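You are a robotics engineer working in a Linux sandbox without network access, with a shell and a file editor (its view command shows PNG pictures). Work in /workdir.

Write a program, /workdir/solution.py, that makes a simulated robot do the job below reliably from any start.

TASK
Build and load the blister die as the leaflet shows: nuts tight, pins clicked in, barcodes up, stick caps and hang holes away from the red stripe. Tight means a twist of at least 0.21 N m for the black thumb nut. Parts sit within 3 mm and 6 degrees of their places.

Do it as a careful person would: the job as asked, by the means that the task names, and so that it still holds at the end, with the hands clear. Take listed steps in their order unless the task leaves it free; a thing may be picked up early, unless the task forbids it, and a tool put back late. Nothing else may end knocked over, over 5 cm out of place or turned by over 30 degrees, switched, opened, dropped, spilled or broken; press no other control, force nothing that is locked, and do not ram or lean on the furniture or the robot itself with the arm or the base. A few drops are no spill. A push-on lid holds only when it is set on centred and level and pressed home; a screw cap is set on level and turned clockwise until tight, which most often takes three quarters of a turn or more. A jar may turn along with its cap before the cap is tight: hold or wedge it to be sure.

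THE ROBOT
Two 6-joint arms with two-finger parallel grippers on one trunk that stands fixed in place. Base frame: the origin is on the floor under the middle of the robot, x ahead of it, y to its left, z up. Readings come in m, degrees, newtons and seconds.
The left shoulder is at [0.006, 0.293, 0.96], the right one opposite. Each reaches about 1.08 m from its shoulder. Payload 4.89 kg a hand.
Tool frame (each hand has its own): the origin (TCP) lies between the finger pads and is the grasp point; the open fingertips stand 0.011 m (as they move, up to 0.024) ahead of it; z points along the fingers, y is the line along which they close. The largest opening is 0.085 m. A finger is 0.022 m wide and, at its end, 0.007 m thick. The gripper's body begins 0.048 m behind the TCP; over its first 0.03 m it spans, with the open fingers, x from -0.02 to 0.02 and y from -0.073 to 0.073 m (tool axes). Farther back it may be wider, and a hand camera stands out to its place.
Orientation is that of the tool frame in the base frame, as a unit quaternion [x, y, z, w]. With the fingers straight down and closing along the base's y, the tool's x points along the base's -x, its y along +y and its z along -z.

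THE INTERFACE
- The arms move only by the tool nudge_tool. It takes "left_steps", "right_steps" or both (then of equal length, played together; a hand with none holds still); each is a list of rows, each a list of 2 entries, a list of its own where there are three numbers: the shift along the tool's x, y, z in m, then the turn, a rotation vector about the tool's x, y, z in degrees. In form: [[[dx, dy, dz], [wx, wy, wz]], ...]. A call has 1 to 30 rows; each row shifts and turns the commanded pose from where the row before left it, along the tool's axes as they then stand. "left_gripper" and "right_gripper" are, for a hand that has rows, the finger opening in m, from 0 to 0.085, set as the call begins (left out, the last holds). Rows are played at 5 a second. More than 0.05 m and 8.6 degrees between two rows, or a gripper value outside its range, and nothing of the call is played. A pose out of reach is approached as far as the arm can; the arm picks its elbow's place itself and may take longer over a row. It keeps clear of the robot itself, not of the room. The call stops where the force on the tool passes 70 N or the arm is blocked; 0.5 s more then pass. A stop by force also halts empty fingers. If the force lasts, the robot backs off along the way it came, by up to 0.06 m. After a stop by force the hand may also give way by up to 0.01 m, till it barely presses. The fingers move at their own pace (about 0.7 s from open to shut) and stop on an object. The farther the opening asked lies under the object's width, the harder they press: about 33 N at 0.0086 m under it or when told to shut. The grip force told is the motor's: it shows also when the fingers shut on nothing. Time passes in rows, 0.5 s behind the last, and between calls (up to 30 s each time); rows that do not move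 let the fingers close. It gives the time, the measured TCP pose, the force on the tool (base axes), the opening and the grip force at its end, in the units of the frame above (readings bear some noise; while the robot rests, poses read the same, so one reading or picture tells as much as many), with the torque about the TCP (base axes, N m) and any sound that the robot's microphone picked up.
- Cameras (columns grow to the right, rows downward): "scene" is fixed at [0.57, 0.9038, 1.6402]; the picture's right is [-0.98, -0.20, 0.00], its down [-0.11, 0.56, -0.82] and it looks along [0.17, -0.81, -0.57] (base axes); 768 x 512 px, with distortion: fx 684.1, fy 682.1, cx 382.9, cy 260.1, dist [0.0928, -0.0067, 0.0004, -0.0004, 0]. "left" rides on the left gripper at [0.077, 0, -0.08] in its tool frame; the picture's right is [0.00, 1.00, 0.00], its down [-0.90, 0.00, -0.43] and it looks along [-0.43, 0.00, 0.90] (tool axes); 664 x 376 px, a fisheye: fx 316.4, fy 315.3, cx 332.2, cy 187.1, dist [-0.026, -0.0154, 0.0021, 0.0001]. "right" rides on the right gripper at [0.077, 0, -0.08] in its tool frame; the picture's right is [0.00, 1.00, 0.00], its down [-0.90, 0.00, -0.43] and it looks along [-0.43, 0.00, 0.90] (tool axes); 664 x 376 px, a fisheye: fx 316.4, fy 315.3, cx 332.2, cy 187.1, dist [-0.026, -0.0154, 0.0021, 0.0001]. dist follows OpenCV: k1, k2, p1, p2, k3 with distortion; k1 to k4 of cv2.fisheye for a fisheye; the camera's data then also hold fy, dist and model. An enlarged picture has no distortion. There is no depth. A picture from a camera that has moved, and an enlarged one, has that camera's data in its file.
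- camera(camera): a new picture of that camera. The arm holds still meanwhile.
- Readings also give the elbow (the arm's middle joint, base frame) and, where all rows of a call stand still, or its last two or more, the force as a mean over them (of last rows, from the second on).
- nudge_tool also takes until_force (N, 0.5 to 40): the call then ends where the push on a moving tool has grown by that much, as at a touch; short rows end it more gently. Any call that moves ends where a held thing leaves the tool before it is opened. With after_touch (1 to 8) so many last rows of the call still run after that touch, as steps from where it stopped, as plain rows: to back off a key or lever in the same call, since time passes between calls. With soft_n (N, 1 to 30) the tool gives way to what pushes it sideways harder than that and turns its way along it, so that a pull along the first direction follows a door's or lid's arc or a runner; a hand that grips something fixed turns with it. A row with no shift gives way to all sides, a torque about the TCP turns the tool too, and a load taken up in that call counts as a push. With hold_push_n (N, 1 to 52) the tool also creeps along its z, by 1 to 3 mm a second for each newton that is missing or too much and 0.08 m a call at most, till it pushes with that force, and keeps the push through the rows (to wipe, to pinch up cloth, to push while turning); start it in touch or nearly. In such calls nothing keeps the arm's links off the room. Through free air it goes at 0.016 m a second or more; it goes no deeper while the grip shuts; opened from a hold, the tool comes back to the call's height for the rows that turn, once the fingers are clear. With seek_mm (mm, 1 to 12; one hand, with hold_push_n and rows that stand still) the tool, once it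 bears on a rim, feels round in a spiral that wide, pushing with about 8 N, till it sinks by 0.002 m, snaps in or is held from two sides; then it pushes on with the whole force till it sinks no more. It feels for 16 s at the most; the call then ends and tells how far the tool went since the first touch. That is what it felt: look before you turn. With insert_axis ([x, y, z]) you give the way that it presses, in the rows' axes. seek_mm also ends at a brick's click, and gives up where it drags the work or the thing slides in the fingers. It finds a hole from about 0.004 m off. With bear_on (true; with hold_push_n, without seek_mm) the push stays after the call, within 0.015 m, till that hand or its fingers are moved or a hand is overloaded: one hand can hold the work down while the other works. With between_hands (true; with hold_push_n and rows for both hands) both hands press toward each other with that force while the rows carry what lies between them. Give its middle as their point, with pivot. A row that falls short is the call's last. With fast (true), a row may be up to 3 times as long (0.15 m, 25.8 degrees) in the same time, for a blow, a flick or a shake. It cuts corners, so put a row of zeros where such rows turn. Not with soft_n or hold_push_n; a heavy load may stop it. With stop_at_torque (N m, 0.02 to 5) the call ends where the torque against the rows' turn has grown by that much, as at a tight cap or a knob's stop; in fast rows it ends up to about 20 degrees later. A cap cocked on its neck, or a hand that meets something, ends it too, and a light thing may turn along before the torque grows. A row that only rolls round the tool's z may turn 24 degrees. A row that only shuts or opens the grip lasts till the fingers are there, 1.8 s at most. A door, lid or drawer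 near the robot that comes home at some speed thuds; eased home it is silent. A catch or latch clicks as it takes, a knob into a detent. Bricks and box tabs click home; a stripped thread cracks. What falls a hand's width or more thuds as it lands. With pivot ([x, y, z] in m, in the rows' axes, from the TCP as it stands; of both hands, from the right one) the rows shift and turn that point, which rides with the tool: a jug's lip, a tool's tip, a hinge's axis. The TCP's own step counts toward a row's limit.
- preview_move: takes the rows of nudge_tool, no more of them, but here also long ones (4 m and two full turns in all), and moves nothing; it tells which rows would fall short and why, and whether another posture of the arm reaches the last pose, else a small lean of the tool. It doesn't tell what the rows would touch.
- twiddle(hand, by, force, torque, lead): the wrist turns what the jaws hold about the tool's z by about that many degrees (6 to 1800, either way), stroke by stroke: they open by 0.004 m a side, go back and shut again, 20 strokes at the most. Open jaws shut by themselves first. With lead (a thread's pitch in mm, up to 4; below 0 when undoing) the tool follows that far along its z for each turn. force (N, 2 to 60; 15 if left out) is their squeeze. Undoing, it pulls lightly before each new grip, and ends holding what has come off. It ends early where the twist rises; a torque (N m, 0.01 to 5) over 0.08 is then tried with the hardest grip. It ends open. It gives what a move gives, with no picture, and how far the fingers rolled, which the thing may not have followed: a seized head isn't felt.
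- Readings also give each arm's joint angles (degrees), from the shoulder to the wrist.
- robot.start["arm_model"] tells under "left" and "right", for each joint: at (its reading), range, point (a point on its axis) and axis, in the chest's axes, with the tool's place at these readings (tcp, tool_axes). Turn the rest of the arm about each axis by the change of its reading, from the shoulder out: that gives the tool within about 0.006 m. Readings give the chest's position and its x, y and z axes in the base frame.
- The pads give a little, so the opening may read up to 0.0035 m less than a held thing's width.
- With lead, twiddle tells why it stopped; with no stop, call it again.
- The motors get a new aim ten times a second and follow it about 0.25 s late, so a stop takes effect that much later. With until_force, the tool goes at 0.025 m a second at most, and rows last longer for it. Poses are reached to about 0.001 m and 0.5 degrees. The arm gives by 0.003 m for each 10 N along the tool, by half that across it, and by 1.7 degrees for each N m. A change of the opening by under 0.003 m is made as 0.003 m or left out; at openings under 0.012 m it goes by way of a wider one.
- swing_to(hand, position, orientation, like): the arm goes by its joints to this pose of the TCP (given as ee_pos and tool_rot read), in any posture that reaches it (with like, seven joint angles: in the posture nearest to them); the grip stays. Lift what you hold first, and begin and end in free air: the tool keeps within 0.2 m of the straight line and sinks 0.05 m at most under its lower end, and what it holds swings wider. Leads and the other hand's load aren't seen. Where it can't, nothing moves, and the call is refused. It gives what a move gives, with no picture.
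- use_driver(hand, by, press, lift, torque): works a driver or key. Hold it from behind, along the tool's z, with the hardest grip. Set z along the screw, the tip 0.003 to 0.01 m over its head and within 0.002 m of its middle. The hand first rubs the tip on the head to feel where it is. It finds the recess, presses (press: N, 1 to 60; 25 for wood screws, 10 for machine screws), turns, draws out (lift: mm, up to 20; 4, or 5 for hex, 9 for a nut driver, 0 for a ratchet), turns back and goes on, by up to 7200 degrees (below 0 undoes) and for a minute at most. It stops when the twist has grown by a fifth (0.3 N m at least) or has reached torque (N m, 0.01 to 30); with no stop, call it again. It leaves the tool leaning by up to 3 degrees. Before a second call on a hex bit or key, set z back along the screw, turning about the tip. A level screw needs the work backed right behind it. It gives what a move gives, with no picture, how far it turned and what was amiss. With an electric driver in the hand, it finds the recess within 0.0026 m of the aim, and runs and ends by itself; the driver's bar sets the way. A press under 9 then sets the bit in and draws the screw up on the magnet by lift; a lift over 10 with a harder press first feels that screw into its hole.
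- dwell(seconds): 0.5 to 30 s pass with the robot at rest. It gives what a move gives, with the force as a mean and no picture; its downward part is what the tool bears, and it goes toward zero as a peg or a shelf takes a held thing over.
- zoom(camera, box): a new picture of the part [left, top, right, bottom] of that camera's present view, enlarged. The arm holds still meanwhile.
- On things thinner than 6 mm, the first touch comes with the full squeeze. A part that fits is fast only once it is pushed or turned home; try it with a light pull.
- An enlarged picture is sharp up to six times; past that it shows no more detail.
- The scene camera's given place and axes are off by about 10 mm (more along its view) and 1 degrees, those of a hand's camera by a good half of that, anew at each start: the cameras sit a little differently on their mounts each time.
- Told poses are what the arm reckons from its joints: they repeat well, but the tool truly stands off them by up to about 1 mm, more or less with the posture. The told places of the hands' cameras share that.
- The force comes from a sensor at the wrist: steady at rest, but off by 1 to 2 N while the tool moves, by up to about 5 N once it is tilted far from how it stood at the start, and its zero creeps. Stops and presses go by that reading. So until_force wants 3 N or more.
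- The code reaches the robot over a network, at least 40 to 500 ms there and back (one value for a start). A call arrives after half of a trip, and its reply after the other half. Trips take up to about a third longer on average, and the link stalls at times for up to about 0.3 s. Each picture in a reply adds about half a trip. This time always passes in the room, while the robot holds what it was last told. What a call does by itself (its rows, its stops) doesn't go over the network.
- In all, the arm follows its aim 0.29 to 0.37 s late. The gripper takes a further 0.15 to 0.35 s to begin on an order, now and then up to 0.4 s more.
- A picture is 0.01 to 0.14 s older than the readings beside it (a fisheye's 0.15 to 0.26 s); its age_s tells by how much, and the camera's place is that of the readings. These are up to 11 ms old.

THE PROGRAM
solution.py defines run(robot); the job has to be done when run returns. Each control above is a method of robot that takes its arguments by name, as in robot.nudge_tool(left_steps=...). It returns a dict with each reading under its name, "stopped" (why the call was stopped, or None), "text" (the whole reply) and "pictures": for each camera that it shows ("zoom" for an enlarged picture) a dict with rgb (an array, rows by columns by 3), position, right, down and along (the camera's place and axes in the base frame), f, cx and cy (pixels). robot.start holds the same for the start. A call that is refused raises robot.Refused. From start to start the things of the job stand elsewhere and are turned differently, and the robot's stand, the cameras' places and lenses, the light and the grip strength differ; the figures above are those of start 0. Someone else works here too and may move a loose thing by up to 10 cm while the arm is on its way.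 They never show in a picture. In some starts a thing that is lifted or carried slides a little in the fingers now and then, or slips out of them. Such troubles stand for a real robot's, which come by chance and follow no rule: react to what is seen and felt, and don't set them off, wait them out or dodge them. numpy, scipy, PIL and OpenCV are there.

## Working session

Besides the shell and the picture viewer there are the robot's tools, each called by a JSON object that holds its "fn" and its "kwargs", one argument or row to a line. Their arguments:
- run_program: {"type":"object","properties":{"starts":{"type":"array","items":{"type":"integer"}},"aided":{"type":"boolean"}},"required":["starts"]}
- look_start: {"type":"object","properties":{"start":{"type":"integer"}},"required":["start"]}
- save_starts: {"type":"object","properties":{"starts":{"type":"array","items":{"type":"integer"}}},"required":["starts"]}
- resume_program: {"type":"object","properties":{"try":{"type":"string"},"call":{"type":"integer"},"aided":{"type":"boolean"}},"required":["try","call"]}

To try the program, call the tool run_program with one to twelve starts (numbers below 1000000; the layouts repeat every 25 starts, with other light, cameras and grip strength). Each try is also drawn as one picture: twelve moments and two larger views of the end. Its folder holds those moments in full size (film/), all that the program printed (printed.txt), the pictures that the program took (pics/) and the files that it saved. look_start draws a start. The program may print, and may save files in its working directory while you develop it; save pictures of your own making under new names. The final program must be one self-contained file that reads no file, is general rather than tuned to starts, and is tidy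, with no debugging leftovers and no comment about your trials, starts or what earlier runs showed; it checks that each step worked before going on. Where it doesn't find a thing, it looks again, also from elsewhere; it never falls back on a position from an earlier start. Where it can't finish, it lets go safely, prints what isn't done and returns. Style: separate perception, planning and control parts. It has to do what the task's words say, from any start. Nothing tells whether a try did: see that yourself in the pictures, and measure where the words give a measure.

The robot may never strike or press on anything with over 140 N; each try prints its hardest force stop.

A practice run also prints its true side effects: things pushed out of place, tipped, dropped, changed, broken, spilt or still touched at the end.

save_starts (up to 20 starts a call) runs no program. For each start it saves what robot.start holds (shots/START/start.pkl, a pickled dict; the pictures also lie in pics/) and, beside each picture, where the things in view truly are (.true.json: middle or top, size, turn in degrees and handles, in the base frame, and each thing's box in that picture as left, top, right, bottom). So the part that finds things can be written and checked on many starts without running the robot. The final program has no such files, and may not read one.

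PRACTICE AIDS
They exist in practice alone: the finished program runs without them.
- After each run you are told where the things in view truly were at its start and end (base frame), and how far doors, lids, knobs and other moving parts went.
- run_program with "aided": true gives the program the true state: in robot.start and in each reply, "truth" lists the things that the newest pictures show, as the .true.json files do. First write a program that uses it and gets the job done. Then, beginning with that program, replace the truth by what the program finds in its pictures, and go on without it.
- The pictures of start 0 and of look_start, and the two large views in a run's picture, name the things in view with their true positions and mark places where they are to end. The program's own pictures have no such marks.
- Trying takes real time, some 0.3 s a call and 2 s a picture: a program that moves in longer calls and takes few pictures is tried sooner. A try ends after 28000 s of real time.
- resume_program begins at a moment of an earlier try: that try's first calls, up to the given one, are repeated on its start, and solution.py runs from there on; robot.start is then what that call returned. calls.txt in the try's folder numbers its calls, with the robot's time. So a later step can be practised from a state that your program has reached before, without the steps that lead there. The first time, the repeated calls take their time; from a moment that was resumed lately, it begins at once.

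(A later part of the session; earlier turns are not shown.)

```bash
cd /workdir/dev; cat src/45_world.py src/70_control.py
```

```text
# ----------------------------------------------------------------------------
# Perception: what is known about the table
# ----------------------------------------------------------------------------

@dataclass(eq=False)
class Part:
    kind: Kind
    pose: Pose
    grain: float = 0.0          # the size of a pixel in the sharpest look at it
    credit: float = 1.0         # how well the latest pictures bore it out
    state: str = "loose"        # or "held" or "home"
    failed: list = field(default_factory=list)      # the grips that were tried on it in vain

    @property
    def solid(self):
        return self.kind.solid.at(self.pose)


class World:
    """The die, the fixed things round it and the parts seen so far."""
    WORK_AREA = (mm(-240, -640, -100), mm(235, 540, 100))
    TABLE_TOP = (mm(-240, -800, -70), mm(700, 800, -12))

    def __init__(self, die):
        self.rack = Part(RACK, die @ RACK_PLACE, state="home")
        self.die, self.parts, self.lost = die, [self.rack], {}
        self.table = Solid.of(self.TABLE_TOP).at(die)
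        self.fixtures = [DIE.solid.at(die)]
        self.backdrop = self.walls([170 * MM], [0.0], 600 * MM)

    @property
    def rack_holes(self):
        return self.rack.pose(RACK_HOLES)

    def standing(self, *without):
        """All that stands on the table."""
        parts = [part.solid for part in self.parts if part not in without and part.state != "held"]
        return Solid.union([*self.fixtures, *parts])

    def opaque(self, *without):
        return self.standing(*without, *(part for part in self.parts if part.kind is BLISTER))

    def obstacles(self, *without):
        return Solid.union([self.backdrop, self.standing(*without)])

    def loose(self, *kinds):
        return [part for part in self.parts if part.kind in kinds and part.state == "loose"]

    def loose_round(self, parts):
        """These loose parts and their loose neighbours."""
        near = Solid.union(part.solid for part in parts)
        return [part for part in self.parts if part.state == "loose" and part.solid.clearance(near) < 25 * MM]

    def missing(self, kind):
        return kind.count - sum(part.kind.family is kind.family for part in self.parts)

    def forget(self, part):
        self.parts = [other for other in self.parts if other is not part]
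        self.lost[part.kind.family] = part.pose.p

    def refit(self, picture, part):
        """Fits a part near where it was last seen; a pin may turn out to lie the other way round."""
        cover = (self.standing if part.kind.small else self.opaque)(part).near(part.pose.p, 0.2)
        guesses = [part.pose] + [part.pose @ Pose.level(*2 * PIN_MIDDLE, 180)] * (part.kind is PIN)
        search = (4 if part.kind.small else 6) * MM
        fits = [fit_part(picture, part.kind, guess, search, cover=cover) for guess in guesses]
        return max(fits, key=lambda fit: fit.merit)

    @staticmethod
    def grain(picture, pose):
        """The size of a pixel on the table at that place, as far as it shows detail."""
        line = picture.pose.p - pose.p
        return np.linalg.norm(line) / picture.f / unit(line)[2]

    def observe(self, picture, kinds):
        """Brings the loose parts up to date with a picture, and takes in new ones of these kinds."""
        doubtful = [part for part in self.loose(*LOOSE_KINDS, *UPSET_KINDS) if not self.follow(picture, part)]
        self.parts = [part for part in self.parts if part not in doubtful]
        for family in kinds:
            fallen = family in self.lost and self.missing(family) > 0
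            upset = [kind for kind in UPSET_KINDS if fallen and kind.family is family]
            found = [part for kind in [family] + upset for part in self.find(picture, kind)]
            for part in sorted(found, key=lambda part: -part.credit):
                if self.may_lie(picture, part.kind, part.pose):
                    self.add(part)
        self.parts += [part for part in doubtful if part.solid.clearance(self.standing()) > -4 * MM]
        for part in sorted(self.loose(*LOOSE_KINDS, *UPSET_KINDS), key=lambda part: part.credit):
            if part.credit < 0.35 or self.missing(part.kind) < 0:
                self.forget(part)

    def find(self, picture, kind):
        """What may be new parts of a kind. An upset kind counts less, as its bare outline also fits the proper one."""
        fits = [fit for z in self.heights(kind)
                for fit in find_parts(picture, kind, z, lambda guess: self.may_lie(picture, kind, guess))]
        weight = 0.78 if kind.righted else 1.0
        return [Part(kind, fit.pose, self.grain(picture, fit.pose), weight * fit.merit) for fit in fits]

    def heights(self, kind):
        """Where a part may lie: on its block, on the table or, once one has got lost, on the plate or the board."""
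        perched = [TABLE - kind.perch.corners[:, 2].min()] if kind.perch else []
        dropped = kind.family in self.lost and kind is not PIN
        dropped_on = [DIE.height, DIE.height + RISER.height + BOARD.height] * dropped
        return perched + [TABLE + surface + kind.height for surface in [0.0] + dropped_on]

    def may_lie(self, picture, kind, pose):
        middle = pose(kind.solid.middles[0] * vec(1, 1, 0))
        if Solid.of(self.WORK_AREA).at(self.die).distance(middle) > 0 or self.grain(picture, pose) > 1.6 * MM:
            return False
        if kind.small and (self.standing().hides(middle, picture.pose.p) or in_sight(picture, kind, pose) < 0.95):
            return False
        foot, firm = pose.p[2] - kind.height, self.standing(*(part for part in self.parts if part.state == "loose"))
        if not self.perched(kind, pose) and foot > firm.top(middle + UP * (foot - middle[2] + MM)) + 2 * MM:
            return False
        if any(part.solid.grown(mm(0, 0, 30)).clearance(kind.solid.at(pose)) < -4 * MM for part in self.loose(kind)):
            return False
        lesser = self.loose(PIN) if kind is NUT else [] if kind.small else self.loose(NUT, PIN)
        blocks = [block.grown(-3 * MM) for block in self.fixtures[1:]]
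        others = Solid.union([self.fixtures[0], *blocks, *(part.solid for part in self.parts if part not in lesser)])
        return kind.solid.at(pose).clearance(others) > -4 * MM

    def is_on_die(self, part):
        return BUILT_DIE.distance(self.die.inv(part.pose.p)) < 0 and not self.perched(part.kind, part.pose)

    def once_built(self):
        """The world as it will be with the die built and the rest left where it is."""
        world = copy(self)
        world.backdrop = Solid.union([self.backdrop, BUILT_DIE.grown(3 * MM).at(self.die)])
        return world

    def perched(self, kind, pose):
        return kind.perch is not None and abs(pose.p[2] - self.heights(kind)[0]) < 2 * MM

    def block_under(self, part):
        """The block that a part lies on, if it is known."""
        return next((block for block in self.fixtures[1:] if block.distance(part.pose.raised(-14 * MM).p) < 0), None)

    def add(self, part):
        """Takes in a newly seen part; small ones that it covers were a mistake."""
        self.parts = [other for other in self.parts
                      if other.state != "loose" or other.solid.clearance(part.solid) > -4 * MM] + [part]
        if self.perched(part.kind, part.pose) and not self.block_under(part):
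            self.fixtures.append(part.kind.perch.at(part.pose))

    def follow(self, picture, part):
        """Refines a part if the picture shows it well; returns False if the picture should show it and doesn't."""
        kind, grain = part.kind, self.grain(picture, part.pose)
        if grain > 1.2 * MM or in_sight(picture, kind, part.pose) < (0.98 if kind.small else 0.7):
            return True
        fit = self.refit(picture, part)
        if fit.sight < (0.7 if kind.small else 0.55):
            return True
        part.credit = (part.credit + fit.share) / 2
        news = grain < 1.3 * part.grain or fit.pose.gap(part.pose)[0] > 4 * grain + 2 * MM
        if news and fit.share > kind.good and fit.sight > 0.7:
            part.pose, part.grain = fit.pose, grain
        return fit.share > kind.good

    def follow_rack(self, picture):
        """Notes where the rack has slid to, with the pins in it; returns whether the picture shows that."""
        rack = self.rack
        fit = fit_part(picture, RACK, rack.pose, 10 * MM, cover=self.opaque(rack).near(rack.pose.p, 0.2))
        if fit.merit < RACK.good:
            return False
        rack.pose = fit.pose
        for pin in self.loose(STANDING_PIN):
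            pin.pose = Pose.level(*min(self.rack_holes, key=lambda hole: np.linalg.norm(hole - pin.pose.p)))
        return True

    def unexplained_brass(self, picture):
        """Lines of sight to what may be pins that aren't known."""
        known = [part.solid for part in self.parts if part.kind.family in (PIN, NUT, STICK, CARD)]
        lines = brass_lines(picture, Solid.union(known + self.fixtures[1:]).grown(0.5 * MM))
        return [line for line in lines if self.grain(picture, Pose.level(*line[0])) < 1.6 * MM
                and self.table.distance(line[0] - UP * 0.03) < 0 < self.backdrop.distance(line[0])]

    def locate_pin(self, line, pictures):
        """Takes in the pin on a line of sight, however it lies, if pictures from other sides bear it out."""
        lines = [line]
        for picture in pictures:
            lines += [other for other in self.unexplained_brass(picture) if crosses(line, other)][:1]
        if len(lines) >= 3:
            middle = np.mean(lines, 0)[np.var(lines, 0).sum(1).argmin()]
            pose, share = fit_stray_pin(pictures, middle, self.opaque().near(middle, 0.15))
            if share > STRAY_PIN.good:
                self.parts.append(self.pin_at(pose(PIN_MIDDLE), pose.R[:, 0]))

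    def pin_at(self, middle, axis):
        """The pin whose head has this middle and axis: in a hole, flat on the table, or astray."""
        board = [part.pose for part in self.parts if part.kind is BOARD and part.state == "home"]
        holes = [(hole, "loose") for hole in self.rack_holes]
        for hole, state in holes + [(pose(place), "home") for pose in board for place in PIN_HOLES]:
            if abs(axis[2]) > 0.9 and np.linalg.norm((middle - hole - UP * 11 * MM) * vec(1, 1, 0.4)) < 3 * MM:
                return Part(STANDING_PIN, Pose.level(*hole), 0.3 * MM, state=state)
        lowest = self.standing().top(middle) + PIN.height
        flat = abs(axis[2]) < 0.15 and middle[2] < lowest + 2 * MM
        middle = vec(*middle[:2], lowest if flat else max(lowest, middle[2]))
        R = spin(bearing(axis)) @ turn(vec(0, 0 if flat else -np.degrees(np.arcsin(axis[2])), 0))
        kind = PIN if flat and lowest < TABLE + 7 * MM else STRAY_PIN
        return Part(kind, Pose(middle, R) @ Pose.level(*-PIN_MIDDLE), 0.3 * MM)

    def map_backdrop(self, pictures):
        """Marks what stands behind the parts: in each strip, all beyond the farthest bit of bare mat."""
        ahead, across = np.arange(100, 340, 4) * MM, np.arange(-520, 520, 10) * MM
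        grid = self.die(np.stack([*np.meshgrid(ahead, across), np.full((len(across), len(ahead)), -12 * MM)], -1))
        free = np.zeros(grid.shape[:2], bool)
        for picture in pictures:
            pixels = picture.project(grid)
            green = picture.shows(pixels) & (sample(picture.cue("red"), pixels) < -0.06)
            free |= ndimage.binary_opening(green, np.ones((2, 3)))
        for part in self.parts:
            free |= part.solid.distance(grid * vec(1, 1, 0) + UP * part.pose.p[2]) < 15 * MM
        feet = np.where(free, ahead, ahead[0]).max(1).reshape(-1, 4).min(1)
        self.backdrop = self.walls(feet, across.reshape(-1, 4).mean(1), 40 * MM)

    def walls(self, feet, places, width):
        """Strips of wall that lean back from these places on the table."""
        wall = Solid.of((vec(0, -width / 2, 0), vec(0.2, width / 2, 0.3)))
        return Solid.union(wall.at(self.die @ Pose(vec(foot, y, -DIE.height), turn(vec(0, 18, 0))))
                           for foot, y in zip(feet, places))

# ----------------------------------------------------------------------------
# Control: one arm
# ----------------------------------------------------------------------------

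class Trouble(Exception):
    """A step went wrong in a way that another attempt may mend."""


class OutOfReach(Trouble):
    """No attempt can succeed while things lie as they do."""


class Arm:
    """One arm with its gripper and camera."""
    ROW_TIME, ROW_SHIFT, ROW_TURN, ROW_ROLL, ROWS = 0.2, 0.048, 8.4, 23.0, 30

    def __init__(self, robot, side):
        self.robot, self.side = robot, side
        self.reach, self.lens = Reach(robot.start, side), Lens(robot.start, side)
        self.reply = robot.start
        self.aim, self.idle, self.sounds = self.pose, self.force, []

    def read(self, name):
        return self.reply[f"{self.side}_{name}"]

    @property
    def pose(self):
        return Pose(np.array(self.read("ee_pos")), Rotation.from_quat(self.read("tool_rot")).as_matrix())

    @property
    def opening(self):
        return self.read("grip_width")

    @property
    def force(self):
        return np.array(self.read("wrist_force"))

    @property
    def twist(self):
        return self.read("ft_torque")[2]

    @property
    def pressing(self):
        return self.read("finger_force") > 1.0 and self.opening > 4 * MM

    def holds(self):
        """Whether something is in the fingers; a soft part may lose touch with them for a moment."""
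        if not self.pressing:
            self.play([], rest=4)
        return self.pressing

    def heard(self, sound):
        return any(sound in line for line in self.sounds)

    def call(self, control, **arguments):
        try:
            reply = getattr(self.robot, control)(**arguments)
        except self.robot.Refused as refusal:
            raise Trouble(f"the robot refused: {refusal}") from refusal
        self.sounds += [line for line in reply["text"].splitlines() if line.startswith("heard")]
        return reply

    def steps(self, poses):
        """The rows that lead from the present aim through these poses, as a call's argument."""
        steps = [a.inv @ b for a, b in zip([self.aim] + poses, poses)]
        return {self.side + "_steps": [[step.p.tolist(), turn_of(step.R).round(6).tolist()] for step in steps]}

    def play(self, poses, opening=None, rest=0, **options):
        """Runs through the poses, one a row; returns why it was stopped, or None."""
        poses = list(poses)
        poses += (poses[-1:] or [self.aim]) * rest
        while poses:
            batch, poses = poses[:self.ROWS], poses[self.ROWS:]
            arguments = self.steps(batch)
            if opening is not None:
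                arguments[self.side + "_gripper"], opening = float(np.clip(opening, 0.0, 0.085)), None
            self.reply = self.call("nudge_tool", **arguments, **options)
            self.aim = batch[-1]
            if self.reply["stopped"] or "hold_push_n" in options:
                self.aim = self.pose
                return self.reply["stopped"]
        return None

    def rows(self, start, waypoints, speed):
        poses = [start]
        for waypoint in waypoints:
            if max(poses[-1].gap(waypoint)) > 1e-5:
                poses += self.reach.line(poses[-1], waypoint, min(self.ROW_SHIFT, speed * self.ROW_TIME), self.ROW_TURN)
        return poses[1:]

    def can_follow(self, waypoints):
        """Whether the robot finds this way within its reach."""
        rows = self.rows(self.aim, waypoints, 1.0)
        rows = rows[::-1 - len(rows) // (self.ROWS + 1)][::-1]
        return not rows or "every row is in reach" in self.call("preview_move", **self.steps(rows))["text"]

    def move(self, *waypoints, speed=0.24, **options):
        """Moves through free air."""
        if stopped := self.play(self.rows(self.aim, waypoints, speed), **options):
            raise Trouble(f"the {self.side} arm was {stopped}")
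        distance, angle = self.pose.gap(self.aim)
        if distance > 10 * MM or angle > 6:
            self.aim = self.pose
            raise Trouble(f"the {self.side} arm fell short of its aim")

    def settle(self, tool, tolerance=0.25 * MM, speed=0.08):
        """Moves to a pose, works off what the joints fall short of it, and notes the force read in free air."""
        self.move(tool, speed=speed, rest=1)
        for _ in range(3):
            miss = self.pose.p - tool.p
            self.aim = self.pose
            if np.linalg.norm(miss * vec(1, 1, 0.4)) < tolerance and self.pose.gap(tool)[1] < 0.2:
                break
            self.move(tool, rest=1)
        self.idle = self.force

    def feel_down(self, tool, force, speed=0.025):
        """Goes down to a pose unless it meets this force first; returns how far above the pose it ended."""
        self.play(self.rows(self.aim, [tool], speed), until_force=force)
        return self.pose.p[2] - tool.p[2]

    def seek(self, push, width):
        """Presses straight down and feels round for a hole."""
        self.play([], rest=3, hold_push_n=push, seek_mm=width / MM, insert_axis=(self.aim.R.T @ -UP).tolist())

    def rise(self, height):
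        """Goes straight up, slowly at first, as far as the arm gets."""
        self.move(self.aim.raised(min(height, 15 * MM)), speed=0.05)
        self.play(self.rows(self.aim, [self.aim.raised(max(0.0, height - 15 * MM))], 0.12), rest=2)
        self.aim = self.aim if self.pose.gap(self.aim)[0] < 10 * MM else self.pose

    def set_fingers(self, opening):
        """Gives the fingers more time if the call ends early, as it may when a soft part gives."""
        if self.play([], opening, rest=1):
            self.play([], opening, rest=5)

    def roll(self, angle, sink=0.0, **options):
        """Turns about the tool's axis, clockwise from behind, and goes along it by `sink`."""
        rows = max(1, int(np.ceil(abs(angle) / self.ROW_ROLL)))
        shares = np.arange(1, rows + 1) / rows
        return self.play([self.aim @ Pose(UP * sink * t, spin(angle * t)) for t in shares], **options)

    def look(self, points=None):
        """An enlarged picture round `points`; without them, the widest square one."""
        least = self.lens.size[1] if points is None else 56
        points = (self.aim @ self.lens.mount)(UP) if points is None else points
        reply = self.call("zoom", camera=self.side, box=self.lens.box_round(self.aim, points, least))
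        return Picture(reply["pictures"]["zoom"], self.lens, self.opening)
```

```bash
cd /workdir/dev; cat src/72_bench.py src/75_handling.py
```

```text
# ----------------------------------------------------------------------------
# Control: both arms at the table, and looking round
# ----------------------------------------------------------------------------

@dataclass(eq=False)
class Load:
    """A part in a hand."""
    part: Part
    grip: Grip
    held: Pose                  # the part's pose in the tool frame
    origin: Pose                # where it was taken from
    target: Site


class Bench:
    """One arm works at a time while the other is parked; the right one builds."""

    def __init__(self, robot):
        self.right, self.left = Arm(robot, "right"), Arm(robot, "left")
        self.reaches = [self.right.reach, self.left.reach]
        self.arm, self.load, self.world = self.right, None, None

    @staticmethod
    def parking(arm):
        return hand_pose(vec(0.5, -0.5 * arm.reach.sign, 1.05))

    def park(self):
        self.travel(self.parking(self.arm), 0.085)

    def use(self, arm):
        if arm is not self.arm:
            self.park()
            self.arm = arm

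    def use_for(self, place):
        self.use(self.left if self.world.die.inv(place)[1] > 0.3 else self.right)

    def body(self, opening=None):
        """The working hand, at least so far open, with its load, in the tool frame."""
        load = [self.load.part.kind.solid.at(self.load.held)] if self.load else []
        return Solid.union([Solid.of(*hand_boxes(max(self.arm.opening, opening or 0))), *load])

    def try_travel(self, tool, opening=None, beyond=()):
        """Takes the working hand to a pose by a clear route that can go on to those `beyond`, if there is one."""
        arm, load = self.arm, self.load
        for waypoints in islice(routes(arm.reach, self.world, self.body(opening), arm.aim, tool, bool(load)), 5):
            if arm.can_follow([*waypoints, *beyond]):
                arm.move(*waypoints, speed=0.14 if load else 0.24, opening=opening, rest=2)
                return True
        return False

    def travel(self, tool, opening=None):
        if not self.try_travel(tool, opening):
            raise Trouble("there is no clear way for the hand")

    def face(self, target, yaw=0, slant=-10, distance=0.34):
        """Turns the working camera on a place; returns whether it could."""
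        tool = view_of(self.arm.reach, self.arm.lens, self.world, target, yaw, slant, distance)
        try:
            return tool is not None and self.try_travel(tool, 0.085)
        except Trouble:
            return False

    def close_look(self, kind, pose):
        margin = 25 * MM if kind.small else 10 * MM
        return self.arm.look(kind.solid.at(pose).grown(margin * vec(1, 1, 0)).corners)


class Scout:
    """Looks round with the hand cameras and keeps the world up to date."""
    FIRST_VIEWS = [(0.82, -0.2), (0.72, -0.3), (0.8, -0.05), (0.8, -0.45), (0.65, -0.1)]
    # Views are given by yaw, slant and distance.
    CALIBRATION_VIEWS = [(0, -20, 0.34), (0, 0, 0.23), (80, 0, 0.23), (80, -10, 0.32), (150, 0, 0.28),
                         (-100, -10, 0.32), (-100, 0, 0.23)]
    CLOSE_VIEWS = [(0, 0, 0.22), (100, 0, 0.22), (-100, 0, 0.22), (0, -25, 0.22)]
    ROUND_VIEWS = [(0, -10, 0.3), (100, -10, 0.25), (-100, -10, 0.25)]
    SEARCH_VIEWS = [(0, -10, 0.26), (100, 5, 0.26), (-100, 5, 0.26)]
    MISFIT = 1.2 * MM           # how far the pictures of a calibrated camera may disagree about the die's place

    def __init__(self, bench):
        self.bench = bench

    @property
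    def world(self):
        return self.bench.world

    def survey(self):
        """Calibrates both cameras and maps the table. The die's turn shows best once far views are added."""
        bench = self.bench
        bench.use(bench.right)
        bench.world = World(self.locate_die())
        die, close = self.calibrate(0, 0.0)
        bench.world = World(die)
        right_side = self.sweep([(-130, 0), (-130, -240), (-130, -480), (110, -480), (110, -240), (110, 0)])
        far = [picture for picture in right_side if in_sight(picture, DIE, die) > 0.5]
        die, misfit = calibrate(bench.right.lens, close + far, die, DIE.outline)
        if misfit > self.MISFIT:
            raise Trouble("the near and the far pictures of the base plate don't agree")
        bench.world = World(die)
        bench.use(bench.left)
        left_side = self.sweep([(-130, 400), (-130, 220), (110, 400), (110, 220)])
        bench.left.lens.balance(left_side[0])
        self.calibrate(-40, 0.03)
        pictures = close + right_side + left_side
        for picture in pictures * 2:
            self.world.observe(picture, LOOSE_KINDS)
            picture.cache.clear()
        self.world.map_backdrop(pictures)

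    def locate_die(self):
        left, right = self.bench.left, self.bench.right
        left.move(self.bench.parking(left))
        for x, y in self.FIRST_VIEWS:
            right.move(hand_pose(vec(x, y, 1.04), 0, -10), opening=0.085, rest=2)
            picture = right.look()
            right.lens.balance(picture)
            if die := find_die(picture):
                return die
        raise Trouble("the base plate is not to be seen")

    def calibrate(self, yaw, farther):
        """Finds the working camera's mount, and the die's place, from several looks at the die."""
        arm, die, pictures = self.bench.arm, self.world.die, []
        for turn_on in (0, 25, -25):
            pictures += [arm.look() for view_yaw, slant, distance in self.CALIBRATION_VIEWS
                         if self.bench.face(die(mm(-38, 0, 0)), yaw + turn_on + view_yaw, slant, distance + farther)]
            arm.lens.mount = arm.lens.told
            pose, misfit = calibrate(arm.lens, pictures, die, DIE.outline)
            if misfit < self.MISFIT:
                return pose, pictures
        raise Trouble(f"the {arm.side} camera's pictures of the base plate don't agree")

    def sweep(self, spots):
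        pictures = [self.bench.arm.look() for x, y in spots if self.bench.face(self.world.die(mm(x, y, -12)))]
        if not pictures:
            raise Trouble("the table can't be looked over")
        return pictures

    def scan(self, kind, looks):
        """Looks at places from given views till one more part of a kind is known; returns whether it is."""
        bench, world, examined = self.bench, self.world, []
        wanted = world.missing(kind) - 1
        for spot, view in looks:
            bench.use_for(spot)
            if bench.face(spot, *view):
                picture = bench.arm.look()
                world.observe(picture, PLAIN_KINDS)
                for line in world.unexplained_brass(picture) if kind.family is PIN else []:
                    if world.missing(kind) > wanted and sum(crosses(line, other) for other in examined) < 2:
                        examined.append(line)
                        self.examine(line)
            if world.missing(kind) <= wanted:
                return True
        return False

    def examine(self, line):
        """Looks closely, from several sides, at what may be a pin on a line of sight."""
        spot = next((point for point in line if self.world.opaque().distance(point) > 4 * MM), line[0])
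        region = Solid.of((spot - mm(35, 35, 5), spot + mm(35, 35, 20))).corners
        pictures = [self.bench.arm.look(region) for view in self.CLOSE_VIEWS if self.bench.face(spot, *view)]
        self.world.locate_pin(line, pictures)

    def round_loss(self, kind):
        """The looks at the place where a part of a kind was lost, if one was."""
        lost = self.world.lost.get(kind.family)
        return [] if lost is None else [(vec(*lost[:2], TABLE), view) for view in self.ROUND_VIEWS]

    def search(self, kind):
        """Looks from where one was lost to all over the table, till one more part of a kind is known."""
        near = self.world.lost.get(kind.family, self.world.die.p)
        spots = [self.world.die(mm(x, y, -12)) for x in (-160, -30, 100) for y in range(-540, 460, 140)]
        spots.sort(key=lambda spot: np.linalg.norm(spot - near))
        if not self.scan(kind, self.round_loss(kind) + [(spot, view) for view in self.SEARCH_VIEWS for spot in spots]):
            raise OutOfReach(f"a {kind.family.name} is not to be found")

    def check_rack(self):
        """Looks where the rack is; each pin that goes in or out may shift it a little."""
        bench, rack = self.bench, self.world.rack
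        bench.use(bench.right)
        for view in self.CLOSE_VIEWS:
            if bench.face(rack.pose.p, *view) and self.world.follow_rack(bench.close_look(RACK, rack.pose)):
                return

    def miss(self, part):
        """Forgets a part that isn't where it should be, and looks round that place."""
        arm = self.bench.arm
        self.world.forget(part)
        arm.rise(max(0.0, TABLE + 0.09 - arm.aim.p[2]))
        if part.kind is STANDING_PIN:
            self.check_rack()
        if self.world.missing(part.kind) > 0:
            self.scan(part.kind, self.round_loss(part.kind))

    def inspect(self, part):
        """Brings a part's pose up to date from where the hand stands; returns whether it is still there."""
        picture = self.bench.close_look(part.kind, part.pose)
        fit = self.world.refit(picture, part)
        if fit.sight < 0.4:
            return True
        if fit.share > part.kind.good:
            part.pose, part.grain = fit.pose, self.world.grain(picture, fit.pose)
            return True
        if part.kind is PIN and fit.share > 0.45 and fit.pose.gap(part.pose)[0] < 1.5 * MM:
            return True
        self.miss(part)
        return False

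    def sits(self, part):
        """Whether a part is at its noted place; looks from other sides before it says no."""
        for view in [None] + self.CLOSE_VIEWS:
            if view is None or self.bench.face(part.pose.p, *view):
                fit = self.world.refit(self.bench.close_look(part.kind, part.pose), part)
                distance, angle = fit.pose.gap(part.pose)
                if fit.merit > 0.5 and distance < (6 if part.kind is STICK else 3) * MM and angle < 5:
                    return True
        return False

    def confirm(self, *parts):
        """Makes sure that parts are at their noted places."""
        for part in parts:
            self.bench.use_for(part.pose.p)
            if not self.sits(part):
                self.miss(part)
                raise Trouble(f"a {part.kind.name} doesn't sit where it should")


# ----------------------------------------------------------------------------
# Control: carrying parts
# ----------------------------------------------------------------------------

class Carrier:
    """Takes parts up, carries them and sets them down."""
    PROBES, PROBE_STEP = 13, 1.6 * MM

    def __init__(self, bench, scout):
        self.bench, self.scout = bench, scout

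    @property
    def world(self):
        return self.bench.world

    @property
    def arm(self):
        return self.bench.arm

    def fetch(self, kind, *goals):
        """Gets a part into the right hand so that it can be set at one of the goals."""
        reaches, kinds = self.bench.reaches, [kind] + [STRAY_PIN] * (kind is PIN)
        upset = [other for other in UPSET_KINDS if other.family is kind]
        if not self.world.loose(*kinds, *upset):
            self.scout.search(kind)
        for _ in range(12):
            if self.world.loose(*upset):
                self.turn_over(self.world.loose(*upset)[0])
                continue
            if not self.world.loose(*kinds):
                raise Trouble(f"a {kind.name} has gone missing")
            targets = [Site.seat(reaches[0], self.world, kind, goal) for goal in goals]
            errand = plan_errand(reaches, self.world, self.world.loose(*kinds), targets)
            if errand is None:
                self.scout.confirm(*self.world.loose_round(self.world.loose(*kinds)))
                raise OutOfReach(f"no {kind.name} can be reached")
            if self.take(*errand):
                if errand[1] in targets:
                    return
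                self.lay_down().failed.clear()
        raise OutOfReach(f"no {kind.name} could be taken")

    def turn_over(self, part):
        """Gives an upset part a quarter turn toward the way it should lie."""
        kind = part.kind
        places = islice(table_places(self.world, part, kind.righted, room=28 * MM), 60)
        self.fetch(kind, *(pose @ kind.release for pose in places))
        pose = self.touch_down()
        self.bench.load.part.kind = kind.righted
        self.let_go((pose @ kind.release.inv).levelled, "loose", step=mm(0, 0, -10)).failed.clear()

    def clear_round_die(self):
        """Moves the parts away that the built die would keep the hands from."""
        for _ in range(8):
            errand = plan_rescue(self.bench.reaches, self.world)
            if errand is None:
                return
            if self.take(*errand):
                self.lay_down().failed.clear()

    def line_up(self, part, target):
        """Hovers over a part and looks again till the plan to take it to `target` holds; None if it no longer does."""
        for looks in range(5):
            transfer = plan_transfer(Site.source(target.reach, self.world, part), target, part.failed)
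            if transfer is None:
                return None
            above = transfer.pick.tool.raised(HOVER)
            distance, angle = above.gap(self.arm.aim)
            if looks and distance < 15 * MM and angle < 25:
                return transfer.pick
            if not self.bench.try_travel(above, transfer.pick.grip.width + PLAY, [transfer.pick.tool]):
                part.failed.append(transfer.pick.grip)
                return None
            if not self.scout.inspect(part):
                return None
        return None

    def take(self, part, target):
        """Takes a part in a grip that gets it to `target`; returns False if it has to be planned anew."""
        self.bench.use(self.bench.right if target.reach is self.bench.right.reach else self.bench.left)
        stance = self.line_up(part, target)
        if stance is None:
            return False
        arm, tool, grip, seen = self.arm, stance.tool, stance.grip, part.pose
        arm.move(tool.raised(HOVER - 10 * MM), opening=grip.width + PLAY)
        arm.settle(tool.raised(LAST_LOOK), 0.5 * MM)
        if not self.scout.inspect(part):
            return False
        if part.pose.gap(seen)[0] > 2.5 * MM or part.pose.gap(seen)[1] > 10:
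            arm.rise(HOVER - LAST_LOOK)
            return False
        part.failed.append(grip)
        self.shut_on(part, stance)
        place = stance.pose.p + part.pose.p - seen.p + UP * (arm.pose.p[2] - tool.p[2]) * grip.grounded
        held = replace(grip.tool.inv, p=arm.pose.inv(place) * vec(1, 0, 1) + grip.tool.inv.p * vec(0, 1, 0))
        origin = stance.pose.shifted(stance.exit * vec(1, 1, 0))
        self.bench.load, part.state = Load(part, grip, held, origin, target), "held"
        self.lift(stance.exit)
        return True

    def lift(self, way_out):
        """Raises the load to the hover; one that would roll if it fell goes away from the table's edge as it rises."""
        arm, kind = self.arm, self.bench.load.part.kind
        if way_out.any():
            arm.move(arm.aim.raised(way_out[2]), arm.aim.shifted(way_out), speed=0.03)
        way = inward_lift(arm.reach, self.world, self.bench.body(), arm.aim) if kind.rolls else None
        if way and arm.can_follow(way):
            arm.move(way[0], speed=0.05)
            arm.move(way[1], speed=0.12, rest=2)
        else:
            arm.rise(HOVER)
        self.check_load()

    def shut_on(self, part, stance):
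        arm, grip = self.arm, stance.grip
        arm.feel_down(stance.tool.raised(-1.5 * MM * grip.grounded), 5.0)
        if arm.pose.p[2] > stance.tool.p[2] + 2.5 * MM:
            raise Trouble(f"the fingers met something beside a {part.kind.name}")
        arm.set_fingers(grip.shut)
        if not arm.holds() or grip.exact and abs(arm.opening - grip.width) > max(4 * MM, grip.width / 7):
            arm.set_fingers(grip.width + PLAY)
            self.scout.miss(part)
            raise Trouble(f"the fingers didn't shut on a {part.kind.name} as they should")

    def check_load(self):
        if not self.arm.holds():
            raise Trouble(f"a {self.bench.load.part.kind.name} has slipped out of the fingers")

    def gauge_load(self):
        """Looks how the load sits in the fingers. A lying pin is too small for that, and is felt into its hole."""
        load, kind = self.bench.load, self.bench.load.part.kind
        if load.grip.exact and kind is not PIN:
            picture = self.bench.close_look(kind, self.arm.aim @ load.held)
            squeeze = self.arm.opening / load.grip.width if kind is BLISTER else 1.0
            load.held = picture.tool.inv @ fit_load(picture, kind, picture.tool @ load.held, squeeze)

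    def carry(self, height):
        """Brings the load to `height` over its target; returns its pose there and the tool's."""
        load = self.bench.load
        for stance in islice(load.target.stances(load.grip), 5):
            if self.bench.try_travel(stance.tool.raised(height + 15 * MM), beyond=[stance.tool]):
                self.check_load()
                self.gauge_load()
                tool = stance.pose @ load.held.inv
                self.arm.settle(tool.raised(height))
                self.check_load()
                return stance.pose, tool
        raise Trouble(f"there is no clear way for a {load.part.kind.name}")

    def find_hole(self, tool, entry, inside):
        """Lowers a pin from `entry` above a pose, and a little beside it, till it gets within `inside` of it."""
        across, heights = tool.R[:, 1], {}
        ahead = cross(across, UP)
        while len(heights) < self.PROBES:
            x, y = next_probe(heights)
            aim = tool.shifted((x * ahead + y * across) * self.PROBE_STEP)
            if heights:
                self.arm.move(self.arm.aim.at_height(tool.p[2] + entry), speed=0.05)
                self.arm.settle(aim.raised(entry))
            heights[x, y] = self.arm.feel_down(aim, 4.0, speed=0.015)
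            self.check_load()
            if heights[x, y] < inside:
                return True
        return False

    def let_go(self, pose, state, step=None):
        """Opens the fingers, notes the part at `pose`, takes a step in the tool's axes and rises to the hover."""
        load = self.bench.load
        self.arm.set_fingers(load.grip.width + PLAY)
        load.part.pose, load.part.state, self.bench.load = pose, state, None
        if step is not None:
            self.arm.move(self.arm.aim @ Pose.level(*step), speed=0.02)
        self.arm.rise(HOVER)
        return load.part

    def touch_down(self):
        """Brings the load to its target and lowers it till it stands there; returns its pose."""
        load = self.bench.load
        pose, tool = self.carry(25 * MM)
        if load.target.kind is STANDING_PIN:
            self.find_hole(tool, 11 * MM, 5 * MM)
        elif self.arm.feel_down(tool, 4.0) > (15 if load.part.kind is STRAY_PIN else 9) * MM:
            raise Trouble(f"something lies where a {load.part.kind.name} is to be laid down")
        return pose

    def lay_down(self):
        """Sets the load down at its target as a loose part. A stray pin that was found on end is pushed over."""
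        pose, load = self.touch_down(), self.bench.load
        on_end = load.part.kind is STRAY_PIN and load.target.kind is PIN and abs(load.part.pose.R[2, 0]) > 0.9
        load.part.kind = load.target.kind
        return self.let_go(pose.levelled, "loose", step=vec(0, load.grip.width + PLAY, 0) / 2 if on_end else None)

    def recover(self):
        """After trouble: puts back what the hand still holds, or frees the hand and looks for what it has lost."""
        arm, load = self.arm, self.bench.load
        arm.play([], rest=2)
        if load and arm.holds():
            arm.rise(max(0.0, min(HOVER, TABLE + 0.13 - arm.aim.p[2])))
            aimed_at = load.target.pose.p
            load.target = Site(arm.reach, self.world, load.part.kind, load.origin, load.part)
            self.lay_down()
            if self.bench.face(aimed_at):
                self.world.observe(arm.look(), PLAIN_KINDS)
            return
        if arm.pressing:
            arm.set_fingers(arm.opening + PLAY)
        self.bench.load = None
        if load:
            load.part.pose = arm.pose @ load.held
            self.scout.miss(load.part)
        elif self.world:
            arm.rise(max(0.0, min(HOVER, TABLE + 0.13 - arm.aim.p[2])))
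            self.world.observe(arm.look(), PLAIN_KINDS)

    def free_hand(self):
        """Leaves the hand empty, if need be by setting its load down on whatever lies below."""
        with suppress(Trouble):
            self.recover()
        if load := self.bench.load:
            self.arm.feel_down(self.arm.aim.at_height(TABLE), 4.0)
            self.let_go(self.arm.pose @ load.held, "loose")
```

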